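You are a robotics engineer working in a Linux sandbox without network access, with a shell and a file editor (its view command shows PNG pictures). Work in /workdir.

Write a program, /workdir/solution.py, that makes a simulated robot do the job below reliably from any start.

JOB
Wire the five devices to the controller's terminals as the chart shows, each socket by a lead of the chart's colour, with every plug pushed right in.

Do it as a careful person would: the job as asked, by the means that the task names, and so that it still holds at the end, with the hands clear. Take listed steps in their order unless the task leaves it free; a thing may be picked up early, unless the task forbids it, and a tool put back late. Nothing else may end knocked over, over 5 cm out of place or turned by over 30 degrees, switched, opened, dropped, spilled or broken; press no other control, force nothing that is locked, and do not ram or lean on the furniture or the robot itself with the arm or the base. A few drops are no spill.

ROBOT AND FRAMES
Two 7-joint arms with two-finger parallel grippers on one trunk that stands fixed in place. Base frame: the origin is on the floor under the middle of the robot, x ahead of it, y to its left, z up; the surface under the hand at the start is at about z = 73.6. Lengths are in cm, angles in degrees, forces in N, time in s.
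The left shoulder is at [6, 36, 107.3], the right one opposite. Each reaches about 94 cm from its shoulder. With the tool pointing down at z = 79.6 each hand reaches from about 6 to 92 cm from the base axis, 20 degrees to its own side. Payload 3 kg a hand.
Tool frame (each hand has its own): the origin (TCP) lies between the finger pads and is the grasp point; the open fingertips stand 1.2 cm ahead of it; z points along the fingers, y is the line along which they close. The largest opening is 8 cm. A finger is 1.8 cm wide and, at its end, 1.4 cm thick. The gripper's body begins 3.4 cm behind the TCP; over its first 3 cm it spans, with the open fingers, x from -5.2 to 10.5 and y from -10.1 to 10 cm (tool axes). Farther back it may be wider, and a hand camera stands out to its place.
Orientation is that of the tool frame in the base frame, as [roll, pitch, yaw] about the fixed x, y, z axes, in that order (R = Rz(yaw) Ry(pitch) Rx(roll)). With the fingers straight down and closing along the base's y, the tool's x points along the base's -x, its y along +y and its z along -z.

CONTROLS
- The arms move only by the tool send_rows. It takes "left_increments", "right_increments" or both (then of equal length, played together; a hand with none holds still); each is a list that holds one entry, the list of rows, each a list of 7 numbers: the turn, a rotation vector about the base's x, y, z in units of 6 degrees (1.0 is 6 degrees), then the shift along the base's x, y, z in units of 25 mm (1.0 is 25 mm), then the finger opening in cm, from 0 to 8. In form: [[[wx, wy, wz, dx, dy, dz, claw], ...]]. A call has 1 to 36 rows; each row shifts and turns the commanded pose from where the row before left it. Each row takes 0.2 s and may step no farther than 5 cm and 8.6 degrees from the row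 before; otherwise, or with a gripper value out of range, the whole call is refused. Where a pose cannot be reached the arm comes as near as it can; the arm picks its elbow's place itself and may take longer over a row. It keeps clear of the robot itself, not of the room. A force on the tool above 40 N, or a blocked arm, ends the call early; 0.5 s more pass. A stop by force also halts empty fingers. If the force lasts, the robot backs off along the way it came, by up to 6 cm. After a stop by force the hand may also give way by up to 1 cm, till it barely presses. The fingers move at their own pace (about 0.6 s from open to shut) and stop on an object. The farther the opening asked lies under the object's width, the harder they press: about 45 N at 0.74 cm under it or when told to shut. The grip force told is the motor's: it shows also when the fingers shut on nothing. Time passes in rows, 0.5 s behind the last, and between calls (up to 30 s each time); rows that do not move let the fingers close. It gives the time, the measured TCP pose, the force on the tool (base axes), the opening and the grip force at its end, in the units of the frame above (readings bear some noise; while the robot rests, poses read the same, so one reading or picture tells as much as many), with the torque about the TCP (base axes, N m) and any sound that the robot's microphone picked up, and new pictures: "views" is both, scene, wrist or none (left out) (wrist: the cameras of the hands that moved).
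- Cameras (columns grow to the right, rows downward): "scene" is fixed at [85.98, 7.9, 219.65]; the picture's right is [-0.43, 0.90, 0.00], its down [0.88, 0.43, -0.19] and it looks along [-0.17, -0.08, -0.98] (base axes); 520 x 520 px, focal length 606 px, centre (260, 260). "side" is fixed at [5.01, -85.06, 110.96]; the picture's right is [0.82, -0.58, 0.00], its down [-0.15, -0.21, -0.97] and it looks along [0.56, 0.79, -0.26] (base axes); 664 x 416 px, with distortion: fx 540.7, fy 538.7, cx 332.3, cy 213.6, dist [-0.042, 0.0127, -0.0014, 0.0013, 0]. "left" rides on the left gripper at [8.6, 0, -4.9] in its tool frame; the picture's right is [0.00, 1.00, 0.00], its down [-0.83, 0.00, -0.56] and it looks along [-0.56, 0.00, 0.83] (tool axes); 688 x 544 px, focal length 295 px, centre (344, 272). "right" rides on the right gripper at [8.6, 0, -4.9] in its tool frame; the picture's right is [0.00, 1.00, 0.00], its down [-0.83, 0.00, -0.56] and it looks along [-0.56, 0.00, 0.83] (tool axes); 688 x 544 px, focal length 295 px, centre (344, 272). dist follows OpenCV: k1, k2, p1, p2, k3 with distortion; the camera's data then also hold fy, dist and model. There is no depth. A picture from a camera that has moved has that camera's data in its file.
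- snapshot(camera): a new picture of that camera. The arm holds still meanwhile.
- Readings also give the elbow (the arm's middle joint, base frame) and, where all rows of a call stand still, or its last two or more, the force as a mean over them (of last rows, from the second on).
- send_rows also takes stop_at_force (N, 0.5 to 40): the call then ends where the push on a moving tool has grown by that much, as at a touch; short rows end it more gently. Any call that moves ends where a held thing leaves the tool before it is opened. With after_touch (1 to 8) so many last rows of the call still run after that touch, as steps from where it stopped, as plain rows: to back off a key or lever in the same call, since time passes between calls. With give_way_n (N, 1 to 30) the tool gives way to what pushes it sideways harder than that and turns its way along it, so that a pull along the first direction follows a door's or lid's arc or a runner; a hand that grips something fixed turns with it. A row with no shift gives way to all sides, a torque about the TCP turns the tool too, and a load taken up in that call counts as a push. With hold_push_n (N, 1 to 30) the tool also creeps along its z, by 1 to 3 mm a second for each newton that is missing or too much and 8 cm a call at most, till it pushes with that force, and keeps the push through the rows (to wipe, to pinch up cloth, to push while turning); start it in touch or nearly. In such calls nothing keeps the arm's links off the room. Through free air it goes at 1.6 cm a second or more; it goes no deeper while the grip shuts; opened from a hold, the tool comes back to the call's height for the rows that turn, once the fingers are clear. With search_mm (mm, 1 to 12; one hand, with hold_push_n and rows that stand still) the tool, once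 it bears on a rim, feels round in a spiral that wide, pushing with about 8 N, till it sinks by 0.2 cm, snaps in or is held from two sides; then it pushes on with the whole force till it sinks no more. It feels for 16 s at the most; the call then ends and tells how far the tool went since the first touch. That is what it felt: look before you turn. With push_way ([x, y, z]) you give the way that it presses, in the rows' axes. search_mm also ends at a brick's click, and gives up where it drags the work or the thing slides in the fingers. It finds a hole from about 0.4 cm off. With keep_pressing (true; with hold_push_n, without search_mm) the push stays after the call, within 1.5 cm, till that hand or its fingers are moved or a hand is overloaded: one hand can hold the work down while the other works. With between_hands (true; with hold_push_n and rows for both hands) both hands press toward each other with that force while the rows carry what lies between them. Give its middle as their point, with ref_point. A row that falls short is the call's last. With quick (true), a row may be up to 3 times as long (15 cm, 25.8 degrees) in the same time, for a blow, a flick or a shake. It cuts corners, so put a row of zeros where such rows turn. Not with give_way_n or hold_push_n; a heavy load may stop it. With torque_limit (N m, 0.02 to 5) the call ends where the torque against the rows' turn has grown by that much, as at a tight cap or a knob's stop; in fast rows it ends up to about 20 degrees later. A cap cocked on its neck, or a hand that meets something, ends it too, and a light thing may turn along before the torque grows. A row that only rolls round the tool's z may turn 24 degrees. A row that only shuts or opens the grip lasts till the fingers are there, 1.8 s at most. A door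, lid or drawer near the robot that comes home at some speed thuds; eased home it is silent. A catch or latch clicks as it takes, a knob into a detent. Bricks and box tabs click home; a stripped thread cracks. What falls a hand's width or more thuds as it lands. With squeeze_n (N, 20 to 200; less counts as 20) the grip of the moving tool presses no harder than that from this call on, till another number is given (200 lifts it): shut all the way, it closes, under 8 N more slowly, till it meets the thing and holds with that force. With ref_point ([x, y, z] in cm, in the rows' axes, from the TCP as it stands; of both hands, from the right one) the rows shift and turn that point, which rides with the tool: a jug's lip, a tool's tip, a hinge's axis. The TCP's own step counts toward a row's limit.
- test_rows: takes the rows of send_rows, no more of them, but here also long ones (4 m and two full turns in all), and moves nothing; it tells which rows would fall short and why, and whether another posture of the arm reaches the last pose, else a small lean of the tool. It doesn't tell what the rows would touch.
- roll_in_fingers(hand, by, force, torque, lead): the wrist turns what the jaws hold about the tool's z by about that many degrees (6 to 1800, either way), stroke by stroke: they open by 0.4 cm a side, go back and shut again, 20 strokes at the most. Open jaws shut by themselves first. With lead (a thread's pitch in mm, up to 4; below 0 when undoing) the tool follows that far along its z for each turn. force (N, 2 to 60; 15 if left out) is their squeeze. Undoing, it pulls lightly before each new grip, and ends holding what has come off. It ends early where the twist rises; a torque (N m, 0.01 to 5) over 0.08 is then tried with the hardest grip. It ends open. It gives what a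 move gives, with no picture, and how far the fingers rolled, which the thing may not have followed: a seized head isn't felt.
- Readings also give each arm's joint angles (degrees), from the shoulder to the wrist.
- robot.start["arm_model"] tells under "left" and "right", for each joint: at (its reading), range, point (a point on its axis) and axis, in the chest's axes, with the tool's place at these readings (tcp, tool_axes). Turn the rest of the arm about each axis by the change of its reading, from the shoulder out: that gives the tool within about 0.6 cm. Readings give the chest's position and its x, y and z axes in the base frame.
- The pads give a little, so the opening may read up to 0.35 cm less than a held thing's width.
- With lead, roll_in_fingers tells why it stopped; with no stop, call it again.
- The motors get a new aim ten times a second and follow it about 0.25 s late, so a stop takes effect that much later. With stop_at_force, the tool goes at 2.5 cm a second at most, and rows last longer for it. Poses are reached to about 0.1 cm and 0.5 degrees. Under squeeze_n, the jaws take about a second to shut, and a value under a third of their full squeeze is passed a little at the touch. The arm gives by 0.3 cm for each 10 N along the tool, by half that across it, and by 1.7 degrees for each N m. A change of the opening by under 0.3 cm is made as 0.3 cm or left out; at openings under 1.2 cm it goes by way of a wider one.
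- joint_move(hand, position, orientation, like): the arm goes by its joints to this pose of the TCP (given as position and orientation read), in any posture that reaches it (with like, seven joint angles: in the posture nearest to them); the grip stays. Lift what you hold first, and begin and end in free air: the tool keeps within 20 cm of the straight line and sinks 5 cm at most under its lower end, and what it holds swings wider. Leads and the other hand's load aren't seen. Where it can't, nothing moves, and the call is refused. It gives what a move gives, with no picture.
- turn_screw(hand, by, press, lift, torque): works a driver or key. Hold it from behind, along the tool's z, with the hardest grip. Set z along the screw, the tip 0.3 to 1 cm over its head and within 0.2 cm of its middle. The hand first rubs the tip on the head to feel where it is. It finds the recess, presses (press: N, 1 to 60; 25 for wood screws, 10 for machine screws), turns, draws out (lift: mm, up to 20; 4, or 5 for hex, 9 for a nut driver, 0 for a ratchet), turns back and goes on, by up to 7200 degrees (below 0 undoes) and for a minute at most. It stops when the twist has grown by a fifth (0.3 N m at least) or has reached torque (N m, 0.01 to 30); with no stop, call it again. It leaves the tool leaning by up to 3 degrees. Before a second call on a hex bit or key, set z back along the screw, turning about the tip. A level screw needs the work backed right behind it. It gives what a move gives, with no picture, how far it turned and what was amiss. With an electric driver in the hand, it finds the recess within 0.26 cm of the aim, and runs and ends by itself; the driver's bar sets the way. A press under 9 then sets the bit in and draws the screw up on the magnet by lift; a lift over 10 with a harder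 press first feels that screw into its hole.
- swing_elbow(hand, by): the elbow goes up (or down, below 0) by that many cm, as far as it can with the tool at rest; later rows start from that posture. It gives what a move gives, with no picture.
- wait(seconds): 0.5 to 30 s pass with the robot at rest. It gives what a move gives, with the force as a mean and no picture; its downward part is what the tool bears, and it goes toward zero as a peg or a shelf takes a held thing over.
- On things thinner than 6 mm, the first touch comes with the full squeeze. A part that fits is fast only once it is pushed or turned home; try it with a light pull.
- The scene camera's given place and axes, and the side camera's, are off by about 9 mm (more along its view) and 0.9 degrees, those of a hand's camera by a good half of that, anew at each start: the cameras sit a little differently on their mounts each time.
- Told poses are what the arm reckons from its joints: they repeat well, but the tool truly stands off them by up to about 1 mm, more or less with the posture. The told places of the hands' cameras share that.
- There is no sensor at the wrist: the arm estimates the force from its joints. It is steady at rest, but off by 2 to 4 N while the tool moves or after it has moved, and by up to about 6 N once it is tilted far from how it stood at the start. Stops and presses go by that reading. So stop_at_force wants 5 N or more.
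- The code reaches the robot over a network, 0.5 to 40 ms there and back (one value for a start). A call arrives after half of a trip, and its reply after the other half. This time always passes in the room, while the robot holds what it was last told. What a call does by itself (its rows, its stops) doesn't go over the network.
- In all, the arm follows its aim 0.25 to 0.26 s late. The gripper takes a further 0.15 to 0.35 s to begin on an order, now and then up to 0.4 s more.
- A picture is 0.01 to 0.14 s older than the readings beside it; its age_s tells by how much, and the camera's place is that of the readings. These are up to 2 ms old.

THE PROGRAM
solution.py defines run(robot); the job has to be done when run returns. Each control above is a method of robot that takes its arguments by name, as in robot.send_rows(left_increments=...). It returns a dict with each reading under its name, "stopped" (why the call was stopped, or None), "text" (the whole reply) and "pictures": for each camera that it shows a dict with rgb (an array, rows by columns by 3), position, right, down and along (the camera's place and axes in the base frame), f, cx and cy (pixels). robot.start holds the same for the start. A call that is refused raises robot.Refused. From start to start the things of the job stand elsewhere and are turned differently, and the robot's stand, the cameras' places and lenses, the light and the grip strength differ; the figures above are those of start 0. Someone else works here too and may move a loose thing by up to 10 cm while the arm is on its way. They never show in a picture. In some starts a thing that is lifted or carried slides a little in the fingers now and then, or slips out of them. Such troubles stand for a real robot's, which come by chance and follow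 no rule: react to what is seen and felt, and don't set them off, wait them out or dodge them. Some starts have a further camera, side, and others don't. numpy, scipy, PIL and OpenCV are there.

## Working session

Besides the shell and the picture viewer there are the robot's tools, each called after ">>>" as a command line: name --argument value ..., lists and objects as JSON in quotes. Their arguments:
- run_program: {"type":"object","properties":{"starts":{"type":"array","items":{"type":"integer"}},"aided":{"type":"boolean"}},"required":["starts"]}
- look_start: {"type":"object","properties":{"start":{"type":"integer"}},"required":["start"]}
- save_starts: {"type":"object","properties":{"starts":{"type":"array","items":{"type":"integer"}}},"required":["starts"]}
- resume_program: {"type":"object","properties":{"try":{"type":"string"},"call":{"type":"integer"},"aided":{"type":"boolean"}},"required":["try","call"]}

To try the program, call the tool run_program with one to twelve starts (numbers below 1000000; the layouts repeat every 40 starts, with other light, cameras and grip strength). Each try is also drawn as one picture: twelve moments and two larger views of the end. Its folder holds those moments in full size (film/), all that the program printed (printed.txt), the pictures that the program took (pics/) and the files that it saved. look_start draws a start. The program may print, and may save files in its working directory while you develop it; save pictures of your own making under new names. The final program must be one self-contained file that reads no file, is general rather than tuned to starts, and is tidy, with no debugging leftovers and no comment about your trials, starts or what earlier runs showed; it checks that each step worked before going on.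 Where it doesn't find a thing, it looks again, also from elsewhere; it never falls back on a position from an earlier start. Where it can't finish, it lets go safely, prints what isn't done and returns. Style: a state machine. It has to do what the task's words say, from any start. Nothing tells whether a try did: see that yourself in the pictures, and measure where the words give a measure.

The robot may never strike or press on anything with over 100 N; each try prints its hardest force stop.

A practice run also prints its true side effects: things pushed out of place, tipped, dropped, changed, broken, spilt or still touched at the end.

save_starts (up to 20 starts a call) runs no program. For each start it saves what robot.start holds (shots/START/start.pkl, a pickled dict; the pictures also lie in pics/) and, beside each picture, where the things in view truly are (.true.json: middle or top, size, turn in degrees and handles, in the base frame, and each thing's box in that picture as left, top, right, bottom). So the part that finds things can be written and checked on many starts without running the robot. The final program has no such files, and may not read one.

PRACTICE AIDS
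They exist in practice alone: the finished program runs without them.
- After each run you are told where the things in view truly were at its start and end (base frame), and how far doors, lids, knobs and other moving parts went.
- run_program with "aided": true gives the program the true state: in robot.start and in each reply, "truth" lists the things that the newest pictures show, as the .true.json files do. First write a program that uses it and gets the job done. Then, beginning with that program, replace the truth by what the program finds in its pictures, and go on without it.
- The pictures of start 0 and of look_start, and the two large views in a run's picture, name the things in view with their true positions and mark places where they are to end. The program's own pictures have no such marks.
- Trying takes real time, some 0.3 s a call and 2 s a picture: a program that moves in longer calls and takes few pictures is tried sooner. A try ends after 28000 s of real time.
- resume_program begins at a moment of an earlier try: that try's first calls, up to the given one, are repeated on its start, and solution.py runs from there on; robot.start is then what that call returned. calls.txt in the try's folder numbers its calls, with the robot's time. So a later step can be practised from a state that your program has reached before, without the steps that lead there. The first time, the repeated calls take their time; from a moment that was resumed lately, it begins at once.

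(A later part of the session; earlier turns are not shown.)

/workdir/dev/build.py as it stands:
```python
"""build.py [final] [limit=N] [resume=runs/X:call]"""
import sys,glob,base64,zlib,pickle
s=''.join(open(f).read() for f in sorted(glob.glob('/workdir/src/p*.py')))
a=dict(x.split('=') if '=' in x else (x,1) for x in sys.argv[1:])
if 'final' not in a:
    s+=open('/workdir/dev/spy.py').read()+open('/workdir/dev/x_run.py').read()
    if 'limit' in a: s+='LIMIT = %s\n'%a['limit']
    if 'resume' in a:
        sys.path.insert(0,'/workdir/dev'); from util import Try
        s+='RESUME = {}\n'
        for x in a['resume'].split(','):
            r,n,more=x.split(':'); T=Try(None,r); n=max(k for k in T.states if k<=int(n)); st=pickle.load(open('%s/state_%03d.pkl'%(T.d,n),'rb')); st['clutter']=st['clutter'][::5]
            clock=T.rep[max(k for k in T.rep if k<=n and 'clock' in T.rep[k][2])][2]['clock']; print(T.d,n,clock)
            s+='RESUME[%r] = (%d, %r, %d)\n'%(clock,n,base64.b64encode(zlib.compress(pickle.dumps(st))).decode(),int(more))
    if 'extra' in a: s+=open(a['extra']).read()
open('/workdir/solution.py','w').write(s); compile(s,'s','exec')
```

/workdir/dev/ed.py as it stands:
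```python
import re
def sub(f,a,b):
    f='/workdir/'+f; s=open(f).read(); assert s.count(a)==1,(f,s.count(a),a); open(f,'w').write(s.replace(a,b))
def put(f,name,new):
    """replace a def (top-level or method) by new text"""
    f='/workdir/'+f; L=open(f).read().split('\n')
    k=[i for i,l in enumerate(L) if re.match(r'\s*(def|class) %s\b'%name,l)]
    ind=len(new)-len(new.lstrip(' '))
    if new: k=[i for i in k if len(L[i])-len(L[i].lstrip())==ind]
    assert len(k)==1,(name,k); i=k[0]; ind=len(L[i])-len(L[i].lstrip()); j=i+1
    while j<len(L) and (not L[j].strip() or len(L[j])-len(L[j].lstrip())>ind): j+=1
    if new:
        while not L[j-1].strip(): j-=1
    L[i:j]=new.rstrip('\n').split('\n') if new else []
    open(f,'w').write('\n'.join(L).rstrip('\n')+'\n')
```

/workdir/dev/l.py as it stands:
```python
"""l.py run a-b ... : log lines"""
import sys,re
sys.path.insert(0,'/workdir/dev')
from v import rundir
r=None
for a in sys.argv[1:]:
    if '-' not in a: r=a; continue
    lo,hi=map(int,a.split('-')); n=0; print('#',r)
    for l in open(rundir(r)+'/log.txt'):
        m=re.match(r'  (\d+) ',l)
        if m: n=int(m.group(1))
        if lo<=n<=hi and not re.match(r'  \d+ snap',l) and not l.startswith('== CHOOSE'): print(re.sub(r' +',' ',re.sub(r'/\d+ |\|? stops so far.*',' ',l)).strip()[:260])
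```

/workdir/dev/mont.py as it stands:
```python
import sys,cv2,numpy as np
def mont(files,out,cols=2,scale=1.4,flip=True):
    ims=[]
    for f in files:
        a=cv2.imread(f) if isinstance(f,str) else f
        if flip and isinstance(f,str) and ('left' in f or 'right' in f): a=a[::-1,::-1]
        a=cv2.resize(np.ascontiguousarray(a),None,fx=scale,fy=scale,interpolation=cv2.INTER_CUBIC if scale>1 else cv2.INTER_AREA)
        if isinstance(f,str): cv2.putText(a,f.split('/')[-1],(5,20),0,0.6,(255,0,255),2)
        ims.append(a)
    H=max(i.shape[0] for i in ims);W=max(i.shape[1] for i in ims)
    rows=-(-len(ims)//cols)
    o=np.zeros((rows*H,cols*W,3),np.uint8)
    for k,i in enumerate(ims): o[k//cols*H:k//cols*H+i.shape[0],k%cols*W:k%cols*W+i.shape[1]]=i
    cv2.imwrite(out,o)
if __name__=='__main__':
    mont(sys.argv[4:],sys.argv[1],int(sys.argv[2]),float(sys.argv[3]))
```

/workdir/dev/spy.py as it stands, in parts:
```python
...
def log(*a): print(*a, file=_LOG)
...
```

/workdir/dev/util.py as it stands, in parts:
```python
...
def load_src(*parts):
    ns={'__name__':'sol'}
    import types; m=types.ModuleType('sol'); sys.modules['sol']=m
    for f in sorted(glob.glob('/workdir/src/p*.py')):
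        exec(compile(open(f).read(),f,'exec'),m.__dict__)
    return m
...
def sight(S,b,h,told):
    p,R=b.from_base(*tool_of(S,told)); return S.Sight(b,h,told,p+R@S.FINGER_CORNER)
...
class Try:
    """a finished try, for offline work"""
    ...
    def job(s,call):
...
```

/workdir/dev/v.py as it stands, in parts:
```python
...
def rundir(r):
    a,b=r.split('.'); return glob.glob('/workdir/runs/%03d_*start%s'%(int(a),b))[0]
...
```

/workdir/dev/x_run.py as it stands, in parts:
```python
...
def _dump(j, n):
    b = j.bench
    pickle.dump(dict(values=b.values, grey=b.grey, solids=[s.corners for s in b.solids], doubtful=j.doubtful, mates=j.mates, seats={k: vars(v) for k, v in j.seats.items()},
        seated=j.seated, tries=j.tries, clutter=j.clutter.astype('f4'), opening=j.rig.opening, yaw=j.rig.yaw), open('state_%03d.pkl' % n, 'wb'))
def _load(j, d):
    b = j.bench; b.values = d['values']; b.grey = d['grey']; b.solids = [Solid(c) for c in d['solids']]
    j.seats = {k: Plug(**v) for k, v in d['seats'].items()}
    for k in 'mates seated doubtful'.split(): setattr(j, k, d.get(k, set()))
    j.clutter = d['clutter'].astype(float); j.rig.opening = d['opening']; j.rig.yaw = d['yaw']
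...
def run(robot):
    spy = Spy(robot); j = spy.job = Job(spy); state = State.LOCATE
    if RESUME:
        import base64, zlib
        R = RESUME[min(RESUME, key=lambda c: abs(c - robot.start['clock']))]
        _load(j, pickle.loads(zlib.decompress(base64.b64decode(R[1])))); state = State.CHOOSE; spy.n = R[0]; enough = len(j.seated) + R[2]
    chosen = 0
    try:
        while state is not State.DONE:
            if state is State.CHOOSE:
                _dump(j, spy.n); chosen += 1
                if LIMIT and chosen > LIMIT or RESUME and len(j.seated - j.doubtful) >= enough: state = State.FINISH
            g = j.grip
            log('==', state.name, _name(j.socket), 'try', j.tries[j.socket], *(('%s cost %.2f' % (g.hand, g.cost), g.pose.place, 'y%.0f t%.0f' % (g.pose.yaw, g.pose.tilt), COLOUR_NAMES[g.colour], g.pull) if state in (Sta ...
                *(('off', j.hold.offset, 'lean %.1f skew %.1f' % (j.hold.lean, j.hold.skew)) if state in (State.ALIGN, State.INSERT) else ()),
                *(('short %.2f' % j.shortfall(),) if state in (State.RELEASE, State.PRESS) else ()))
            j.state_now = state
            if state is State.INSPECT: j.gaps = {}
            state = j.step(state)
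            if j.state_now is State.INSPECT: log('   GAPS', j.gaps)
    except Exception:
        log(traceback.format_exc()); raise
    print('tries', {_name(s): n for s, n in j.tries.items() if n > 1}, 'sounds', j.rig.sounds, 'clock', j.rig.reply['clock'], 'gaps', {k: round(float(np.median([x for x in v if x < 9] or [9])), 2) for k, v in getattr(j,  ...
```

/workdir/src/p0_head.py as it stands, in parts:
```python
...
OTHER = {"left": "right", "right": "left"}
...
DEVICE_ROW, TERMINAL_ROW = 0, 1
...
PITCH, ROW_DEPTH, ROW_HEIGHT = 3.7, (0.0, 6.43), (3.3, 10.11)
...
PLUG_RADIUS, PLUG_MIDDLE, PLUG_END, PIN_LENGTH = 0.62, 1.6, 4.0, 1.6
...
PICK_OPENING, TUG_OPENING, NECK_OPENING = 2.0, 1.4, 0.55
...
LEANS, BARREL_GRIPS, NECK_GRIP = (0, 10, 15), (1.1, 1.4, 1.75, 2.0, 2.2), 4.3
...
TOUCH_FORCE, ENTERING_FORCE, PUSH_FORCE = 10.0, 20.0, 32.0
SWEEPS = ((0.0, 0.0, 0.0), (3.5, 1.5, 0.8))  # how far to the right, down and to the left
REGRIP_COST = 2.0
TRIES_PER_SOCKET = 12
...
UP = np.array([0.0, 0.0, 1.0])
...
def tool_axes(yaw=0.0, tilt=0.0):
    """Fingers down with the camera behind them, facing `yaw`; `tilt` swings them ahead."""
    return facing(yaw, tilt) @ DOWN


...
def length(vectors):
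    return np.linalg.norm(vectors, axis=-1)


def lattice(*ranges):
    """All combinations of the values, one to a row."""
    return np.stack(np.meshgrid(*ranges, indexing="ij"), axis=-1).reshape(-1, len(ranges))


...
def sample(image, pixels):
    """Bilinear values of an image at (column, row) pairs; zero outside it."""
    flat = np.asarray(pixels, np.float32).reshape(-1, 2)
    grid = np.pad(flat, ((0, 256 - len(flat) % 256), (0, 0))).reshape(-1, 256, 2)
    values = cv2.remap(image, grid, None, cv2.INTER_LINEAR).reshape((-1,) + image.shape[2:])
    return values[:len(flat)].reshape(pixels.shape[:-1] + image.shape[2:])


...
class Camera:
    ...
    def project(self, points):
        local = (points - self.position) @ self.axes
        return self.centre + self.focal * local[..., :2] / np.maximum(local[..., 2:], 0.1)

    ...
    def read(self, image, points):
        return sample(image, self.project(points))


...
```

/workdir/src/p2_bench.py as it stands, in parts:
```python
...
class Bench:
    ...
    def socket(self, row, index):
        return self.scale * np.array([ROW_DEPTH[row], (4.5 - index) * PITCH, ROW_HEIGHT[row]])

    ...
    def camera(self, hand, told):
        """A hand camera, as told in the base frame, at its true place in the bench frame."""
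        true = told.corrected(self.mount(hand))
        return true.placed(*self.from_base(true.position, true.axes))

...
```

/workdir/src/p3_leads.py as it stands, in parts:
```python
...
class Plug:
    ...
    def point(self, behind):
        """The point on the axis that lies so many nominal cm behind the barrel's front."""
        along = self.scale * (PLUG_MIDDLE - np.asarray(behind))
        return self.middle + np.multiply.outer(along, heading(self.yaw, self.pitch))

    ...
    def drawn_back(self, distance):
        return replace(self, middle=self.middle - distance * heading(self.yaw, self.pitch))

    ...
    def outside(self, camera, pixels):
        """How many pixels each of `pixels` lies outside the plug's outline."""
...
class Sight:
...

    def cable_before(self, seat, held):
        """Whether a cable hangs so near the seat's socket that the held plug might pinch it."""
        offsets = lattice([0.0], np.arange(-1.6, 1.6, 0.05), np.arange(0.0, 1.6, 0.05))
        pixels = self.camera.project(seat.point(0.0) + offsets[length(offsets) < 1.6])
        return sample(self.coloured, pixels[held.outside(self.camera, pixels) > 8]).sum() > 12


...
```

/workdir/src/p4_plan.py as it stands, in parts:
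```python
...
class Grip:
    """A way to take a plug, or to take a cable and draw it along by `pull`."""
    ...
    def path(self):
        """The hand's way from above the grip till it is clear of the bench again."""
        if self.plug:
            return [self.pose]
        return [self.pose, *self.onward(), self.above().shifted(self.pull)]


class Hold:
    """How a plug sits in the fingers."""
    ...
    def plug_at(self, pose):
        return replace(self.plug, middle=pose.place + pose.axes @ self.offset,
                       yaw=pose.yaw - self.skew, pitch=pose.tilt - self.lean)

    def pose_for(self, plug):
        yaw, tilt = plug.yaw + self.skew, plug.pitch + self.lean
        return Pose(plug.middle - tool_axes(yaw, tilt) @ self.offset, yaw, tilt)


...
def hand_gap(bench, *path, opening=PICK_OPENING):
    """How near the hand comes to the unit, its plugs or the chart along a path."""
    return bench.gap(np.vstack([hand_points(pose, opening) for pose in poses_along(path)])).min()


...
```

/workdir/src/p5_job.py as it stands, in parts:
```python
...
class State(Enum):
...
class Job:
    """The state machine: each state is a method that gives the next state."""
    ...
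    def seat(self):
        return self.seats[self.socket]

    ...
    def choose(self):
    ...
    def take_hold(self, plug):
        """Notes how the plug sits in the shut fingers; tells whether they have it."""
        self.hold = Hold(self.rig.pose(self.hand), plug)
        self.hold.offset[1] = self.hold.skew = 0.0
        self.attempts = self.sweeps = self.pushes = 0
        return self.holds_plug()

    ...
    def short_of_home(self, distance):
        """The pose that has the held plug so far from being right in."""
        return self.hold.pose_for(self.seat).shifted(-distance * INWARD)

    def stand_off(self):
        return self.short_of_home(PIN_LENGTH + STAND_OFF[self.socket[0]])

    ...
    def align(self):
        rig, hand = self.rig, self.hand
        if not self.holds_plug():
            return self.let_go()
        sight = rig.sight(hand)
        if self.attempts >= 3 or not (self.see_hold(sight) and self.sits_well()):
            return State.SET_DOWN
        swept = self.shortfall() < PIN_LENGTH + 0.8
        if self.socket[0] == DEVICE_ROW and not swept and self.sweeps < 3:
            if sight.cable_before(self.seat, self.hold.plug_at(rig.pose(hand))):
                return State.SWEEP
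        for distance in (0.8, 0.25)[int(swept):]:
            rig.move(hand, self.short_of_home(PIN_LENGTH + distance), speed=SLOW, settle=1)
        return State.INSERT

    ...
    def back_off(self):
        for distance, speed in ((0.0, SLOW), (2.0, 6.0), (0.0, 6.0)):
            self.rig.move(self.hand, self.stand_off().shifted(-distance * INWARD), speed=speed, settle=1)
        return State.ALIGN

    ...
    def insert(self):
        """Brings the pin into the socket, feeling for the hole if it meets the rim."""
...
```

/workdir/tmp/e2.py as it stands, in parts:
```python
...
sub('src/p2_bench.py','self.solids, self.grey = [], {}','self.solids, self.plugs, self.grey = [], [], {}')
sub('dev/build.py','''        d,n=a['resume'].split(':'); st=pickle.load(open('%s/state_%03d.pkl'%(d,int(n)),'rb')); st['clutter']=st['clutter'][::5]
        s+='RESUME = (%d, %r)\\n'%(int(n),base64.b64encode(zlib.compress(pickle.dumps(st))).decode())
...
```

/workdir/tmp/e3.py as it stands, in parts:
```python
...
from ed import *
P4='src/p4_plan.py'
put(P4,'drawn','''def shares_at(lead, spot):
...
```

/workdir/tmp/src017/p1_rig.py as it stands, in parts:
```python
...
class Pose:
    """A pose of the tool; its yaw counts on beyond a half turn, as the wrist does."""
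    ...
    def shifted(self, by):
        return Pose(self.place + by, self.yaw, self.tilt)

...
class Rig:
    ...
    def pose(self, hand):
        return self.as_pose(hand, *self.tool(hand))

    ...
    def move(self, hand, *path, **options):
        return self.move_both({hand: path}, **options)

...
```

```bash
cd /workdir && python3 - <<'E'
import sys; sys.path.insert(0,'dev')
from ed import sub
s=open('dev/build.py').read()
s=s.replace("r,n,more=x.split(':'); T=Try(None,r); n=max","r,n,more=x.split(':'); T=Try(None,r); asked=int(n); n=max")
s=s.replace("            clock=T.rep","""            import re
            m=re.search(r'\\n\\s*%d +[\\d.]+ +([lr])\\[[^\\n]*\\n== (ALIGN|CARRY) ([DT])(\\d)'%asked,T.log)
            if m and asked!=n:
                h=re.search(r'== ALIGN \\S+ try \\d+ off \\[([^\\]]*)\\] lean (\\S+)',T.log[m.start():]); n=asked
                st['held']=(m[2],{'l':'left','r':'right'}[m[1]],('DT'.index(m[3]),int(m[4])),[float(v) for v in h[1].split()],float(h[2]),float(re.search(r'\\] y(\\S+)',m[0])[1])); print(st['held'])
            clock=T.rep""")
open('dev/build.py','w').write(s)
s=open('dev/x_run.py').read()
s=s.replace("_load(j, pickle.loads(zlib.decompress(base64.b64decode(R[1])))); state = State.CHOOSE; spy.n = R[0]; enough = len(j.seated) + R[2]",
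"""d = pickle.loads(zlib.decompress(base64.b64decode(R[1]))); _load(j, d); state = State.CHOOSE; spy.n = R[0]; enough = len(j.seated) + R[2]
        if 'held' in d:
            name, hand, so, off, lean, yaw = d['held']; _dump(j, spy.n); j.choose(); j.socket = so; state = State[name]
            j.rig.opening[hand] = 0.0; j.rig.yaw = {hand: yaw, OTHER[hand]: 0.0}
            j.grip = Grip(0.0, hand, j.rig.pose(hand), PICK_OPENING, j.seat.colour, j.seat); j.take_hold(j.seat)
            j.hold.offset, j.hold.lean = np.array(off), lean""")
open('dev/x_run.py','w').write(s)
E
cat > tmp/e1.py <<'E'

def sweep(self):
    close = self.short_of_home(PIN_LENGTH + 0.4)
    self.sweeps += 1
    rig, hand = self.rig, self.hand
    for part in ([self.stand_off().shifted(3.5 * UP), (0, -5.5, 3.5), (0, -5.5, -2.1)], [(0, 0.7, -2.1)], [(-2.2, 0.7, -2.1), (-2.2, 3.0, -2.1)], [(-2.2, 0.7, -2.1), (-2.2, -1.0, 0), (0, -1.0, 0), (0, 0, 0)]):
        rig.move(hand, *(p if isinstance(p, Pose) else close.shifted(p) for p in part), speed=4.0, settle=2)
        rig.sight(hand)
    return State.ALIGN
Job.sweep = sweep
Job.finish = lambda self: State.DONE
E
python3 dev/build.py limit=0.5 resume=17.3:107:1 extra=tmp/e1.py
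```

```text
/workdir/runs/017_start3 95 153.1
```

>>> resume_program --try "017_start3" --call 107

```text
start 3: the program ran to its end; ended at 180 s after 0 calls; force stops 0; side effects: io yellow b is still touched; picture: runs/019_start3/film.png
truly, at the start (base frame, cm): red patch lead middle [45.6, 23.8, 74.4]; red plug middle [46.5, 14.7, 74.5], turned 8.0 degrees; red plug middle [51.5, 14.9, 74.5], turned 36.0 degrees; red patch lead middle [76.4, 42.5, 74.2]; red plug middle [72.0, 33.1, 74.5], turned -6.0 degrees; red plug middle [79.7, 32.4, 74.5], turned 175.0 degrees; yellow patch lead middle [51.1, 32.2, 74.2]; yellow plug middle [54.1, 21.9, 74.5], turned 44.0 degrees; yellow plug middle [57.3, 25.2, 74.5], turned 18.0 degrees; yellow patch lead middle [48.4, -28.0, 74.2]; yellow plug middle [43.1, -20.6, 74.5], turned 3.0 degrees; yellow plug middle [45.6, -18.0, 74.5], turned 40.0 degrees; green patch lead middle [44.0, 37.4, 74.2]; green plug middle [39.6, 28.8, 74.5], turned -172.0 degrees; green plug middle [47.5, 26.8, 74.5], turned -178.0 degrees; green patch lead middle [52.4, -20.7, 74.2]
truly, at the end (base frame, cm): red patch lead middle [55.4, 21.9, 77.8]; red plug middle [64.5, 25.6, 84.3], turned 104.0 degrees; red plug middle [58.0, 25.0, 77.3], turned 95.0 degrees; red patch lead middle [76.4, 42.5, 74.2]; red plug middle [72.0, 33.1, 74.5], turned -6.0 degrees; red plug middle [79.7, 32.4, 74.5], turned 175.0 degrees; yellow patch lead middle [43.3, 16.2, 74.8]; yellow plug middle [46.2, 3.6, 74.5], turned -145.0 degrees; yellow plug middle [55.0, 20.9, 77.1], turned 81.0 degrees; yellow patch lead middle [48.4, -28.0, 74.2]; yellow plug middle [43.1, -20.6, 74.5], turned 3.0 degrees; yellow plug middle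 [45.6, -18.0, 74.5], turned 40.0 degrees; green patch lead middle [44.0, 37.4, 74.2]; green plug middle [39.6, 28.8, 74.5], turned -172.0 degrees; green plug middle [47.5, 26.8, 74.5], turned 167.0 degrees; green patch lead middle [52.4, -20.7, 74.2]
tries {} sounds set() clock 180.2 gaps {}
```

```bash
cd /workdir && grep -n -A2 -E "^ +107 " runs/017_start3/log.txt | cut -c1-200
```

```text
140:  107 180.2/215 l[-5.07 13.3   4.17] y-0 t-0.1 F[ 0 -1  2] w1.18  
141-== ALIGN D1 try 2 off [-0.11  0.    1.02] lean 0.3 skew 0.0
142-  108 snap left
```

```bash
cd /workdir && sed -i 's|%d +\[\\d.\]+ +|%d +[\\d./]+ +|' dev/build.py && sed -i 's/if LIMIT and chosen > LIMIT or/if LIMIT is not None and chosen > LIMIT or/' dev/x_run.py && python3 dev/build.py limit=0 resume=17.3:107:1 extra=tmp/e1.py
```

```text
('ALIGN', 'left', (0, 1), [-0.11, 0.0, 1.02], 0.3, -0.0)
/workdir/runs/017_start3 107 180.2
```

>>> resume_program --try "017_start3" --call 107

```text
start 3: the program ran to its end; ended at 218 s after 24 calls; force stops 0; side effects: none; picture: runs/020_start3/film.png
truly, at the start (base frame, cm): red patch lead middle [45.6, 23.8, 74.4]; red plug middle [46.5, 14.7, 74.5], turned 8.0 degrees; red plug middle [51.5, 14.9, 74.5], turned 36.0 degrees; red patch lead middle [76.4, 42.5, 74.2]; red plug middle [72.0, 33.1, 74.5], turned -6.0 degrees; red plug middle [79.7, 32.4, 74.5], turned 175.0 degrees; yellow patch lead middle [51.1, 32.2, 74.2]; yellow plug middle [54.1, 21.9, 74.5], turned 44.0 degrees; yellow plug middle [57.3, 25.2, 74.5], turned 18.0 degrees; yellow patch lead middle [48.4, -28.0, 74.2]; yellow plug middle [43.1, -20.6, 74.5], turned 3.0 degrees; yellow plug middle [45.6, -18.0, 74.5], turned 40.0 degrees; green patch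 lead middle [44.0, 37.4, 74.2]; green plug middle [39.6, 28.8, 74.5], turned -172.0 degrees; green plug middle [47.5, 26.8, 74.5], turned -178.0 degrees; green patch lead middle [52.4, -20.7, 74.2]
truly, at the end (base frame, cm): red patch lead middle [54.5, 24.1, 77.9]; red plug middle [64.5, 25.6, 84.3], turned 4.0 degrees; red plug middle [58.0, 24.9, 77.3], turned 101.0 degrees; red patch lead middle [76.4, 42.5, 74.2]; red plug middle [72.0, 33.1, 74.5], turned -6.0 degrees; yellow patch lead middle [45.7, 16.8, 74.9]; yellow plug middle [46.3, 3.6, 74.5], turned -149.0 degrees; yellow plug middle [58.3, 21.2, 77.3], turned 97.0 degrees; yellow patch lead middle [48.4, -28.0, 74.2]; yellow plug middle [43.1, -20.6, 74.5], turned 3.0 degrees; yellow plug middle [45.6, -18.0, 74.5], turned 40.0 degrees; green patch lead middle [44.0, 37.4, 74.2]; green plug middle [39.6, 28.8, 74.5], turned -172.0 degrees; green plug middle [47.5, 26.8, 74.5], turned 167.0 degrees; green patch lead middle [52.4, -20.7, 74.2]; green plug middle [53.3, -10.6, 74.5], turned 140.0 degrees
tries {} sounds {'snap'} clock 217.7 gaps {}
```

```bash
cd /workdir && python3 dev/l.py 20.3 107-135 | cut -c1-150 | grep -v FIT; python3 dev/v.py 20.3 3 1.3 crop=124,0,564,400 108 110 112 114 116 131
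```

```text
# 20.3
== SWEEP D1 try 1
109 185.4 l[-3.76 7.79 2.33] y0 t0.0 F[0 0 2] w1.18
111 188.0 l[-3.81 13.95 2.36] y0 t0.5 F[ 1 -3 3] w1.18
113 190.2 l[-6.04 16.17 2.28] y-0 t0.1 F[ 1 -4 2] w1.18
115 193.6 l[-3.79 13.42 4.43] y0 t0.1 F[ 1 -1 1] w1.18
== ALIGN D1 try 1 off [-0.17 0.02 1.02] lean 0.1 skew 0.0
118 194.8 l[-3.59 13.24 4.42] y0 t0.1 F[1 0 1] w1.18
== INSERT D1 try 1 off [-0.15 0.01 1.02] lean 0.1 skew 0.0
119 196.3 l[-3.24 13.28 4.4 ] y0 t0.1 F[ 1 -1 1] w1.18 STOP asked
120 199.4 l[-2.34 13.25 4.42] y-0 t-0.3 F[ 2 -3 1] w1.18 STOP it sank and bears again, or is held from two sides the left tool went since the first to
== PRESS D1 try 1 short 0.54
121 201.5 l[-2.32 13.24 4.38] y0 t-0.4 F[-8 -2 4] w1.18
122 203.6 l[-2.24 13.24 4.4 ] y0 t-0.7 F[-14 0 3] w1.18
123 205.7 l[-2. 13.24 4.41] y0 t-0.9 F[-17 1 2] w1.18
124 207.8 l[-1.75 13.26 4.38] y-0 t-0.4 F[-16 1 -1] w1.18 heard: snap
125 209.9 l[-1.73 13.27 4.37] y-0 t-0.7 F[-24 1 2] w1.18
126 212.0 l[-1.6 13.26 4.35] y-0 t-1.0 F[-25 1 1] w1.18
127 213.9 l[-1.51 13.25 4.35] y-0 t-0.6 F[-28 1 1] w1.18
128 214.6 l[-1.51 13.25 4.35] y-0 t-0.6 F[ 0 -1 2] w1.18
== RELEASE D1 try 1 short -0.28
129 216.2 l[-1.53 13.24 4.35] y-0 t-0.5 F[ 0 -1 2] w1.98
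130 217.7 l[-1.43 13.26 11.31] y-0 t-0.6 F[0 0 1] w1.98
GAP D1 -0.01
== FINISH D1 try 1
```

View /workdir/tmp/m.png

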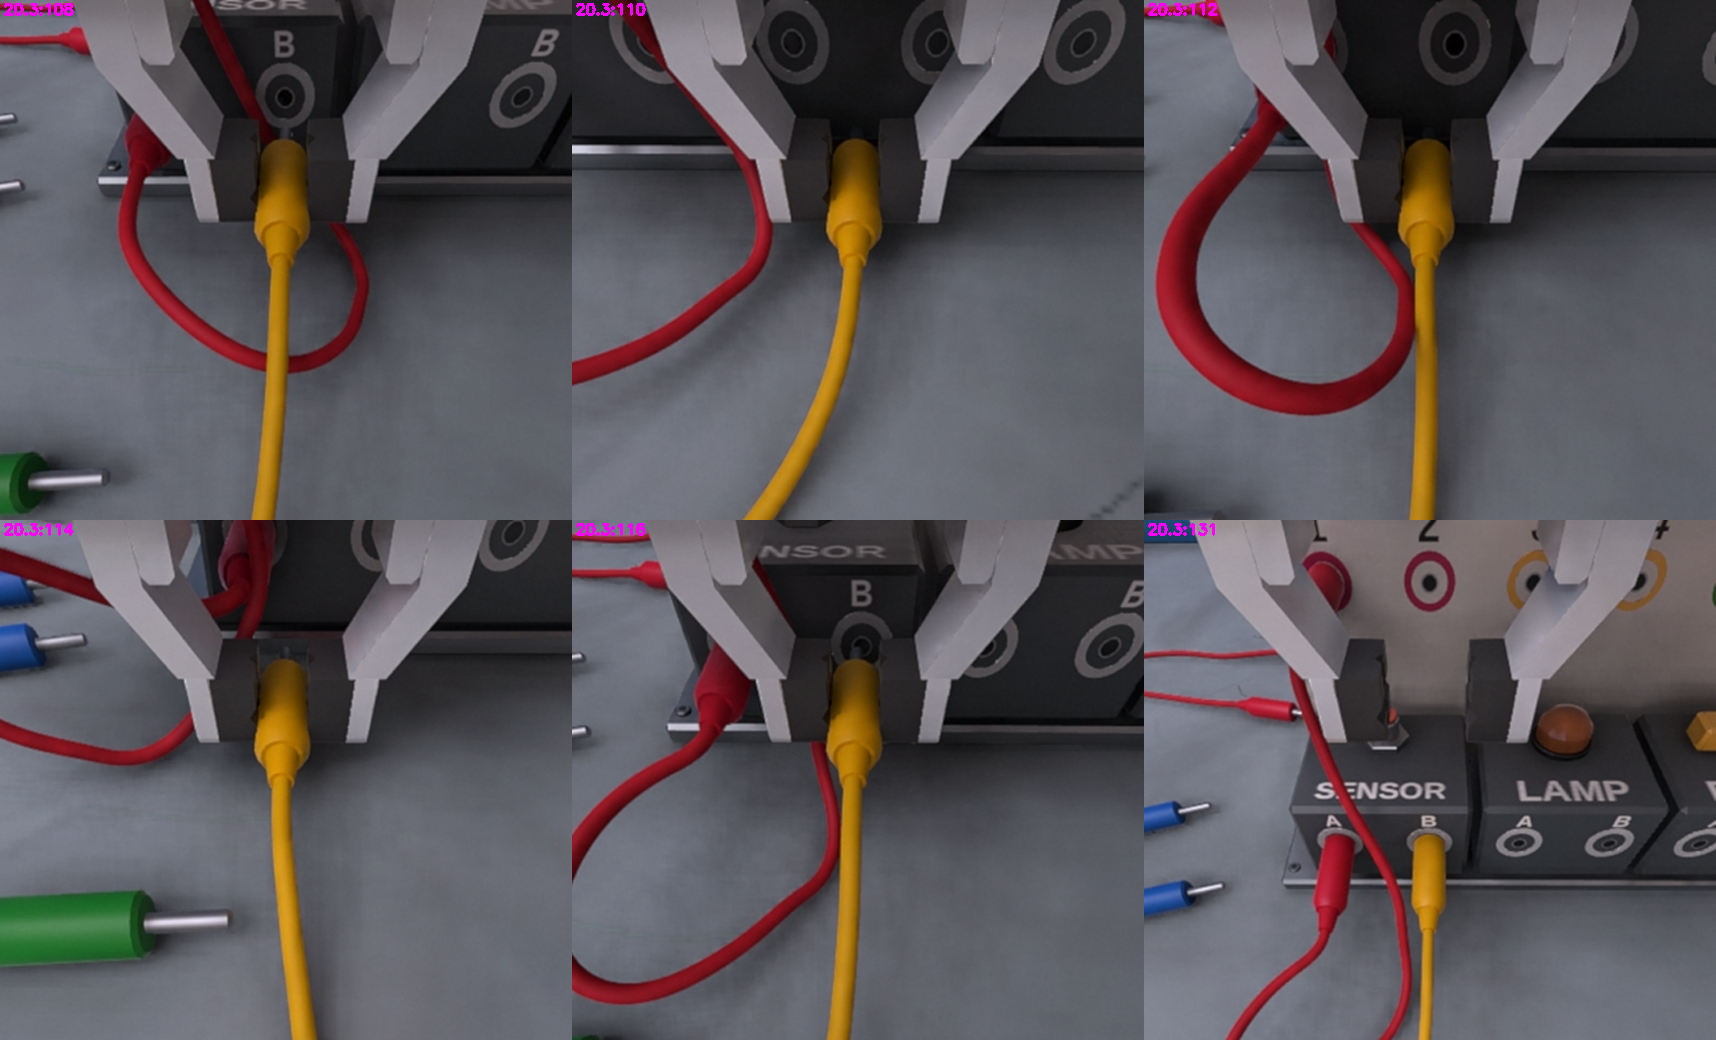

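```bash
cd /workdir && python3 - <<'E'
import sys; sys.path.insert(0,'dev')
from ed import sub, put
put('src/p5_job.py','sweep','''    def sweep(self):
        """Brushes a cable away from the socket with the held plug."""
        row, index = self.socket
        room = min([(other - index) * PITCH - 2.9 for each, other in self.seated
                    if each == row and other > index] + [5.5 + 1.5 * self.sweeps])
        path = sweeping_path(self.hold, self.seat, room)
        self.sweeps += 1
        swept = self.rig.move(self.hand, *path, speed=4.0, settle=2, stop_at_force=TOUCH_FORCE)
        return State.ALIGN if swept else self.back_off()
''')
s=open('src/p4_plan.py').read()
s+='''

def sweeping_path(hold, seat, room):
    """Takes a held plug from `room` to the right of its seat low over the bench to the left, and
    then up before the socket. The hand leans back meanwhile, away from the unit.
    """
    close = seat.drawn_back(PIN_LENGTH + 0.4)
    leaning = hold.pose_for(replace(close, pitch=max(0.0, LEANS[-1] - hold.lean)))
    shifts = ((-1.2, 0.0, 3.0), (0.0, -room, 3.0), (0.0, -room, -2.1), (0.0, 0.7, -2.1),
              (-2.4, 0.7, -2.1), (-2.4, 2.8, -2.1), (-2.4, 0.7, -2.1), (-2.4, -0.7, 0.0), (0.0, -0.7, 0.0))
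    return [*map(leaning.shifted, shifts), hold.pose_for(close)]
'''
open('src/p4_plan.py','w').write(s)
sub('src/p0_head.py','SWEEPS = ((0.0, 0.0, 0.0), (3.5, 1.5, 0.8))  # how far to the right, down and to the left\n','')
E
grep -n "def outline_plugs" -A14 src/p2_bench.py; grep -n "def drawn_back" -A4 src/p3_leads.py
cat > tmp/e0.py <<'E'
Job.finish = lambda self: State.DONE
E
python3 - <<'E'
import sys; sys.path.insert(0,'/workdir/dev')
from util import *
S=load_src(); T=Try(S,'17.3'); j=T.job(357); seat=j.seats[0,5]
for lean in (0,15):
  for behind in (1.1,1.75,2.2):
    for depth in (0.3,1.0):
        pose=S.Pose(seat.point(behind)-depth*S.tool_axes(0,lean)[:,2],0,lean); h=S.Hold(pose,seat)
        P=S.sweeping_path(h,seat,8.5); P=[h.pose_for(seat.drawn_back(3.2))]+P
        print(lean,behind,depth,[round(float(S.hand_gap(j.bench,a,b,opening=1.2)),1) for a,b in zip(P,P[1:])])
E
```

```text
221:    def outline_plugs(self, rows):
222-        """Makes an obstacle of each row of seated plugs."""
223-        tops = [footprints(row) + PLUG_RADIUS * UP for row in rows if row]
224-        self.plugs = [Solid(lattice(*zip(top.min(axis=0) * (1, 1, 0), top.max(axis=0))))
225-                      for top in tops]
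226-
227-    def gap(self, points):
228-        """About how far the points are from the unit, its plugs and the chart."""
229-        return np.min([solid.gap(points) for solid in self.solids + self.plugs], axis=0)
230-
231-
232-def inside_edge(points):
233-    """How far the points lie inside the bench's edges."""
234-    x, y = points[..., 0], points[..., 1]
235-    return np.min([x - BENCH_FRONT, BENCH_BACK - x, BENCH_SIDE - np.abs(y)], axis=0)
25:    def drawn_back(self, distance):
26-        return replace(self, middle=self.middle - distance * heading(self.yaw, self.pitch))
27-
28-    def footprint(self):
29-        """Points all round the plug, pin and neck included."""
0 1.1 0.3 [1.1, 1.4, 1.2, 0.4, 0.4, 0.5, 0.5, 0.5, 1.8, 0.6]
0 1.1 1.0 [1.1, 2.1, 1.4, 0.4, 0.4, 0.7, 0.7, 0.7, 1.8, 0.6]
0 1.75 0.3 [1.1, 1.7, 1.5, 0.2, 0.2, 1.2, 1.2, 1.2, 1.8, 1.1]
0 1.75 1.0 [1.1, 1.9, 1.5, 0.4, 0.4, 1.4, 1.4, 1.4, 1.8, 1.1]
0 2.2 0.3 [1.1, 1.6, 1.5, 0.2, 0.2, 1.6, 1.6, 1.6, 1.8, 1.1]
0 2.2 1.0 [1.1, 2.2, 1.5, 0.4, 0.4, 1.8, 1.8, 1.8, 1.8, 1.1]
15 1.1 0.3 [1.1, 1.3, 1.2, 0.2, 0.2, 0.5, 0.5, 0.5, 1.8, 1.1]
15 1.1 1.0 [1.1, 2.0, 1.4, 0.4, 0.4, 0.7, 0.7, 0.7, 1.8, 1.1]
15 1.75 0.3 [1.1, 1.7, 1.5, 0.2, 0.2, 1.2, 1.2, 1.2, 1.8, 1.1]
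15 1.75 1.0 [1.1, 2.0, 1.5, 0.4, 0.4, 1.4, 1.4, 1.4, 1.8, 1.1]
15 2.2 0.3 [1.1, 1.7, 1.5, 0.2, 0.2, 1.7, 1.7, 1.7, 1.8, 1.1]
15 2.2 1.0 [1.1, 2.3, 1.5, 0.4, 0.4, 1.8, 1.8, 1.8, 1.8, 1.1]
```

```bash
cd /workdir && sed -i 's/(0.0, 0.7, -2.1)/(0.0, 0.5, -2.1)/; s/(-2.4, 0.7, -2.1)/(-2.4, 0.5, -2.1)/g; s/(-2.4, -0.7, 0.0), (0.0, -0.7, 0.0)/(-2.4, -0.5, 0.0), (0.0, -0.5, 0.0)/' src/p4_plan.py && sed -i 's/PITCH - 2.9 for/PITCH - 3.2 for/' src/p5_job.py && python3 dev/build.py limit=0 resume=17.4:103:1,17.20:105:1,17.2:291:1,17.3:356:1,17.7:688:1,17.4:648:1 extra=tmp/e0.py
```

```text
('ALIGN', 'right', (0, 1), [-0.16, 0.0, 0.85], 0.0, -0.0)
/workdir/runs/017_start4 103 180.1
('ALIGN', 'left', (0, 1), [-0.08, 0.0, 0.81], 0.0, 0.0)
/workdir/runs/017_start20 105 191.3
('ALIGN', 'left', (0, 4), [-0.52, 0.0, 1.06], 15.0, 0.0)
/workdir/runs/017_start2 291 519.2
('ALIGN', 'right', (0, 5), [-0.13, 0.0, 0.74], 0.0, 0.0)
/workdir/runs/017_start3 356 618.8
('ALIGN', 'left', (0, 9), [-0.11, 0.0, 0.72], 0.1, 0.0)
/workdir/runs/017_start7 688 1225.1
('ALIGN', 'left', (0, 9), [-0.61, 0.0, 1.03], 14.9, 0.0)
/workdir/runs/017_start4 648 1179.3
```

>>> resume_program --try "017_start4" --call 103

```text
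start 4: the program ran to its end; ended at 227 s after 23 calls; force stops 0; side effects: none; picture: runs/021_start4/film.png
truly, at the start (base frame, cm): red patch lead middle [56.6, 9.3, 75.4]; red plug middle [49.4, 3.0, 75.4], turned 135.0 degrees; red plug middle [51.9, 0.7, 75.4], turned 135.0 degrees; red patch lead middle [71.5, 24.0, 75.0]; red plug middle [67.4, 14.6, 75.4], turned -3.0 degrees; red plug middle [76.4, 14.6, 75.4], turned -147.0 degrees; yellow patch lead middle [42.4, 21.1, 75.0]; yellow plug middle [44.5, 11.5, 75.4], turned 171.0 degrees; yellow plug middle [47.6, 12.8, 75.4], turned -171.0 degrees; yellow patch lead middle [48.0, -24.8, 75.4]; yellow plug middle [43.0, -16.6, 75.4], turned -155.0 degrees; yellow plug middle [46.1, -15.1, 75.4], turned -154.0 degrees; green patch lead middle [58.0, 20.6, 75.0]; green plug middle [54.7, 11.9, 75.4], turned 156.0 degrees; green plug middle [57.9, 10.5, 75.4], turned 115.0 degrees; green patch lead middle [46.3, -30.3, 75.0]
truly, at the end (base frame, cm): red patch lead middle [54.5, 6.9, 78.3]; red plug middle [64.8, 7.8, 84.5], turned -88.0 degrees; red plug middle [58.6, 8.1, 77.9], turned -96.0 degrees; red patch lead middle [71.5, 24.0, 75.0]; red plug middle [67.4, 14.6, 75.4], turned -3.0 degrees; red plug middle [76.4, 14.6, 75.4], turned -147.0 degrees; yellow patch lead middle [42.4, 21.1, 75.0]; yellow plug middle [44.5, 11.5, 75.4], turned 171.0 degrees; yellow plug middle [47.6, 12.8, 75.4], turned -171.0 degrees; yellow patch lead middle [46.1, 3.7, 75.8]; yellow plug middle [58.4, 4.6, 77.9], turned 61.0 degrees; yellow plug middle [44.6, -8.8, 75.4], turned 12.0 degrees; green patch lead middle [57.8, 20.1, 75.0]; green plug middle [54.3, 11.5, 75.4], turned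 -20.0 degrees; green plug middle [57.9, 9.8, 75.4], turned 164.0 degrees; green patch lead middle [46.3, -30.3, 75.0]
tries {} sounds {'snap'} clock 227.3 gaps {}
```

>>> resume_program --try "017_start2" --call 291

```text
start 2: the program ran to its end; ended at 558 s after 19 calls; force stops 0; side effects: none; picture: runs/022_start2/film.png
truly, at the start (base frame, cm): red patch lead middle [54.0, 26.4, 74.4]; red plug middle [48.6, 18.1, 74.7], turned 126.0 degrees; red plug middle [51.7, 16.8, 74.7], turned 8.0 degrees; red patch lead middle [71.6, 43.6, 74.7]; red plug middle [76.4, 34.7, 74.8], turned -48.0 degrees; red plug middle [79.3, 37.6, 74.7], turned 36.0 degrees; yellow patch lead middle [63.2, 34.7, 74.4]; yellow plug middle [59.1, 25.7, 74.7], turned 161.0 degrees; yellow plug middle [62.3, 24.8, 74.7], turned 151.0 degrees; yellow patch lead middle [51.5, -16.8, 74.4]; yellow plug middle [51.6, -6.4, 74.7], turned 148.0 degrees; yellow plug middle [55.2, -8.1, 74.7], turned 173.0 degrees; green patch lead middle [61.1, 43.3, 74.5]; green plug middle [57.0, 34.2, 74.7], turned -37.0 degrees; green plug middle [62.7, 33.6, 74.8], turned -90.0 degrees; green patch lead middle [62.6, -17.0, 74.4]
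truly, at the end (base frame, cm): red patch lead middle [63.5, 20.7, 77.5]; red plug middle [71.7, 24.1, 84.2], turned -78.0 degrees; red plug middle [65.4, 23.5, 77.4], turned 110.0 degrees; red patch lead middle [54.3, 5.1, 75.1]; red plug middle [54.0, -8.0, 74.8], turned -167.0 degrees; red plug middle [66.7, 8.8, 77.4], turned 170.0 degrees; yellow patch lead middle [63.2, 34.7, 74.4]; yellow plug middle [59.1, 25.7, 74.7], turned 161.0 degrees; yellow plug middle [62.3, 24.8, 74.7], turned 151.0 degrees; yellow patch lead middle [64.3, 14.4, 77.4]; yellow plug middle [65.7, 19.8, 77.4], turned -81.0 degrees; yellow plug middle [72.4, 16.7, 84.2], turned 100.0 degrees; green patch lead middle [61.1, 43.3, 74.5]; green plug middle [57.0, 34.2, 74.7], turned -37.0 degrees; green plug middle [62.7, 33.6, 74.8], turned -90.0 degrees; green patch lead middle [64.2, 11.8, 79.5]
tries {} sounds {'snap'} clock 558.2 gaps {}
```

>>> resume_program --try "017_start3" --call 356

```text
start 3: the program ran to its end; ended at 660 s after 19 calls; force stops 1, the hardest at 40 N; side effects: none; picture: runs/023_start3/film.png
truly, at the start (base frame, cm): red patch lead middle [45.6, 23.8, 74.4]; red plug middle [46.5, 14.7, 74.5], turned 8.0 degrees; red plug middle [51.5, 14.9, 74.5], turned 36.0 degrees; red patch lead middle [76.4, 42.5, 74.2]; red plug middle [72.0, 33.1, 74.5], turned -6.0 degrees; red plug middle [79.7, 32.4, 74.5], turned 175.0 degrees; yellow patch lead middle [51.1, 32.2, 74.2]; yellow plug middle [54.1, 21.9, 74.5], turned 44.0 degrees; yellow plug middle [57.3, 25.2, 74.5], turned 18.0 degrees; yellow patch lead middle [48.4, -28.0, 74.2]; yellow plug middle [43.1, -20.6, 74.5], turned 3.0 degrees; yellow plug middle [45.6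, -18.0, 74.5], turned 40.0 degrees; green patch lead middle [44.0, 37.4, 74.2]; green plug middle [39.6, 28.8, 74.5], turned -172.0 degrees; green plug middle [47.5, 26.8, 74.5], turned -178.0 degrees; green patch lead middle [52.4, -20.7, 74.2]
truly, at the end (base frame, cm): red patch lead middle [56.5, 21.8, 77.6]; red plug middle [64.5, 25.6, 84.3], turned -177.0 degrees; red plug middle [58.0, 25.0, 77.3], turned 100.0 degrees; red patch lead middle [45.4, 7.3, 74.7]; red plug middle [49.0, -4.1, 74.5], turned -144.0 degrees; red plug middle [57.1, 9.7, 74.9], turned 2.0 degrees; yellow patch lead middle [55.7, 15.8, 77.4]; yellow plug middle [65.2, 18.0, 84.3], turned -88.0 degrees; yellow plug middle [58.1, 21.1, 77.3], turned 79.0 degrees; yellow patch lead middle [48.1, 1.7, 75.1]; yellow plug middle [59.8, 6.1, 77.3], turned 95.0 degrees; yellow plug middle [52.0, -9.8, 74.5], turned 37.0 degrees; green patch lead middle [44.0, 37.4, 74.2]; green plug middle [39.6, 28.8, 74.5], turned -172.0 degrees; green plug middle [47.5, 26.8, 74.5], turned 167.0 degrees; green patch lead middle [56.3, 10.1, 77.5]
tries {} sounds {'snap'} clock 659.6 gaps {}
```

```bash
cd /workdir && cat > dev/sw.py <<'E'
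"""sw.py run... : pictures before and after each sweep, and at release"""
import sys,re,subprocess; sys.path.insert(0,'/workdir/dev')
from v import rundir
A=[]
for r in sys.argv[1:]:
    log=open(rundir(r)+'/log.txt').read()
    for m in re.finditer(r'== SWEEP (\S+)',log):
        b=re.findall(r'(\d+) snap',log[:m.start()])[-1]; rest=log[m.end():]
        a=re.search(r'(\d+) snap',rest)[1]; k=re.search(r'== (RELEASE|SET_DOWN)',rest); e=re.search(r'(\d+) snap',rest[k.end():])[1]
        g=re.search(r'GAP \S+ (\S+)',rest[k.end():])
        print(r,m[1],b,a,e,k[1],'snap' if 'heard: snap' in rest[:k.start()] else 'NO SNAP',g and g[1],' '.join(re.findall(r'== (\w+)',rest[:k.start()])))
        A+=['%s:%s'%(r,c) for c in (b,a,e)]
subprocess.run(['python3','/workdir/dev/v.py',sys.argv[1],'6' if len(A)<19 else '9','0.8' if len(A)<19 else '0.55','crop=164,0,524,400']+A)
E
python3 dev/sw.py 21.4 22.2 23.3; python3 dev/l.py 23.3 357-375 | cut -c1-150 | grep -v FIT
```

```text
21.4 D1 104 107 126 RELEASE snap 0.00 ALIGN INSERT PRESS
22.2 D4 292 295 310 RELEASE snap -0.03 ALIGN INSERT PRESS
23.3 D5 357 360 375 RELEASE snap -0.02 ALIGN INSERT PRESS
# 23.3
== SWEEP D5 try 1
358 632.2 r[-6.32 -0.62 1.97] y-0 t15.2 F[-2 0 0] w1.21
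359 635.9 r[-3.76 -1.82 4.13] y-0 t0.0 F[-2 -1 -1] w1.21
== ALIGN D5 try 1 off [-0.17 0.04 0.74] lean -0.2 skew 0.0
361 637.1 r[-3.63 -2.03 4.14] y-0 t-0.4 F[-3 0 -1] w1.21
== INSERT D5 try 1 off [-0.16 0.04 0.74] lean -0.2 skew 0.0
362 638.9 r[-2.56 -1.95 4.14] y0 t-0.1 F[-5 -1 2] w1.21
363 640.8 r[-2.38 -1.95 4.15] y-0 t-0.1 F[-7 0 3] w1.21
364 641.5 r[-2.39 -1.96 4.15] y0 t-0.1 F[-3 1 2] w1.21
== PRESS D5 try 1 short 0.58
365 643.6 r[-2.27 -1.93 4.16] y-0 t-0.3 F[-7 0 1] w1.21
366 645.7 r[-2.1 -1.91 4.13] y-0 t-0.3 F[-9 1 3] w1.21
367 647.8 r[-1.83 -1.91 4.14] y0 t-0.1 F[-7 0 1] w1.21 heard: snap
368 649.9 r[-1.76 -1.9 4.12] y0 t-0.1 F[-17 -1 3] w1.21
369 652.0 r[-1.76 -1.91 4.12] y0 t-0.3 F[-21 -1 2] w1.21
370 654.1 r[-1.72 -1.9 4.11] y0 t-0.8 F[-29 -4 5] w1.21
371 656.0 r[-1.7 -1.91 4.13] y0 t-0.5 F[-26 0 0] w1.21
372 656.7 r[-1.7 -1.91 4.14] y0 t-0.6 F[-3 1 0] w1.21
== RELEASE D5 try 1 short -0.10
373 658.0 r[-1.72 -1.92 4.14] y0 t-0.6 F[-3 0 1] w2.01
374 659.6 r[-1.69 -1.93 11.19] y0 t-0.6 F[-2 0 2] w2.01
GAP D5 -0.02
== FINISH D5 try 1
```

View /workdir/tmp/m.png

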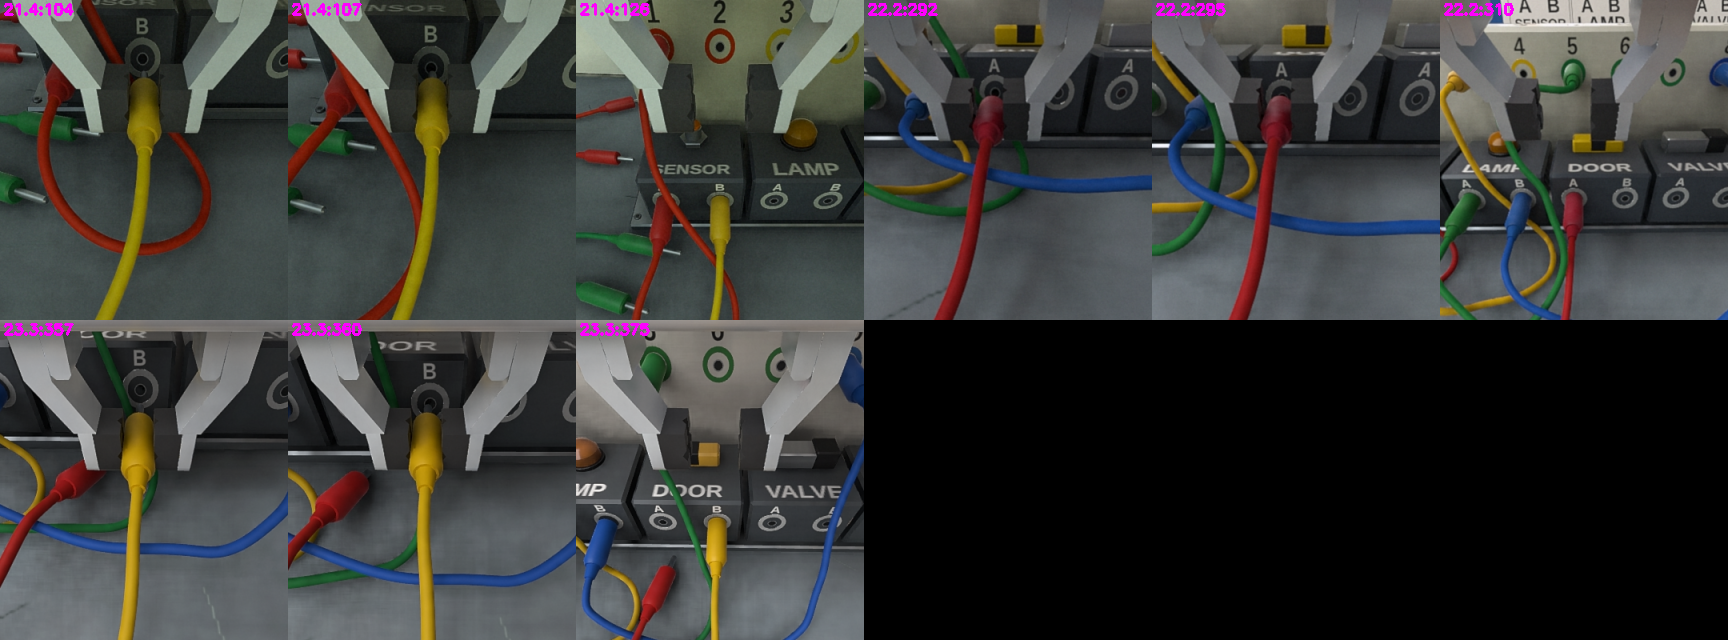

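```bash
cd /workdir && python3 - <<'E'
import sys; sys.path.insert(0,'dev')
from ed import sub, put
put('src/p3_leads.py','cable_before','''    def cable_before(self, seat, held, within):
        """Whether a cable shows so near the seat's socket that the held plug might pinch it."""
        offsets = lattice([0.0], np.arange(-within, within, 0.05), np.arange(0.0, within, 0.05))
        pixels = self.camera.project(seat.point(0.0) + offsets[length(offsets) < within])
        return sample(self.coloured, pixels[held.outside(self.camera, pixels) > 8]).sum() > 12
''')
sub('src/p5_job.py','''        if self.socket[0] == DEVICE_ROW and not swept and self.sweeps < 3:
            if sight.cable_before(self.seat, self.hold.plug_at(rig.pose(hand))):''','''        if self.socket[0] == DEVICE_ROW and self.sweeps < 2:
            if sight.cable_before(self.seat, self.hold.plug_at(rig.pose(hand)), 1.1 if swept else 1.6):''')
E
python3 dev/build.py && sed -n 120,134p src/p3_leads.py
```

```text
    def shows(self, plug, least=0.85):
        filled, spilt = self.agreement(plug)
        return filled > least and spilt < 0.45

    def cable_before(self, seat, held, within):
        """Whether a cable shows so near the seat's socket that the held plug might pinch it."""
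        offsets = lattice([0.0], np.arange(-within, within, 0.05), np.arange(0.0, within, 0.05))
        pixels = self.camera.project(seat.point(0.0) + offsets[length(offsets) < within])
        return sample(self.coloured, pixels[held.outside(self.camera, pixels) > 8]).sum() > 12


def fit_plug(sights, guess, spread, pivot=PLUG_MIDDLE):
    """The plug within `spread` of the guess that fits the pictures best, and its misfit."""
    plug, change = guess, np.zeros(6)
    for softness in (2.0, 0.6) if spread[3] else (3.0, 1.5, 0.7, 0.7):
```

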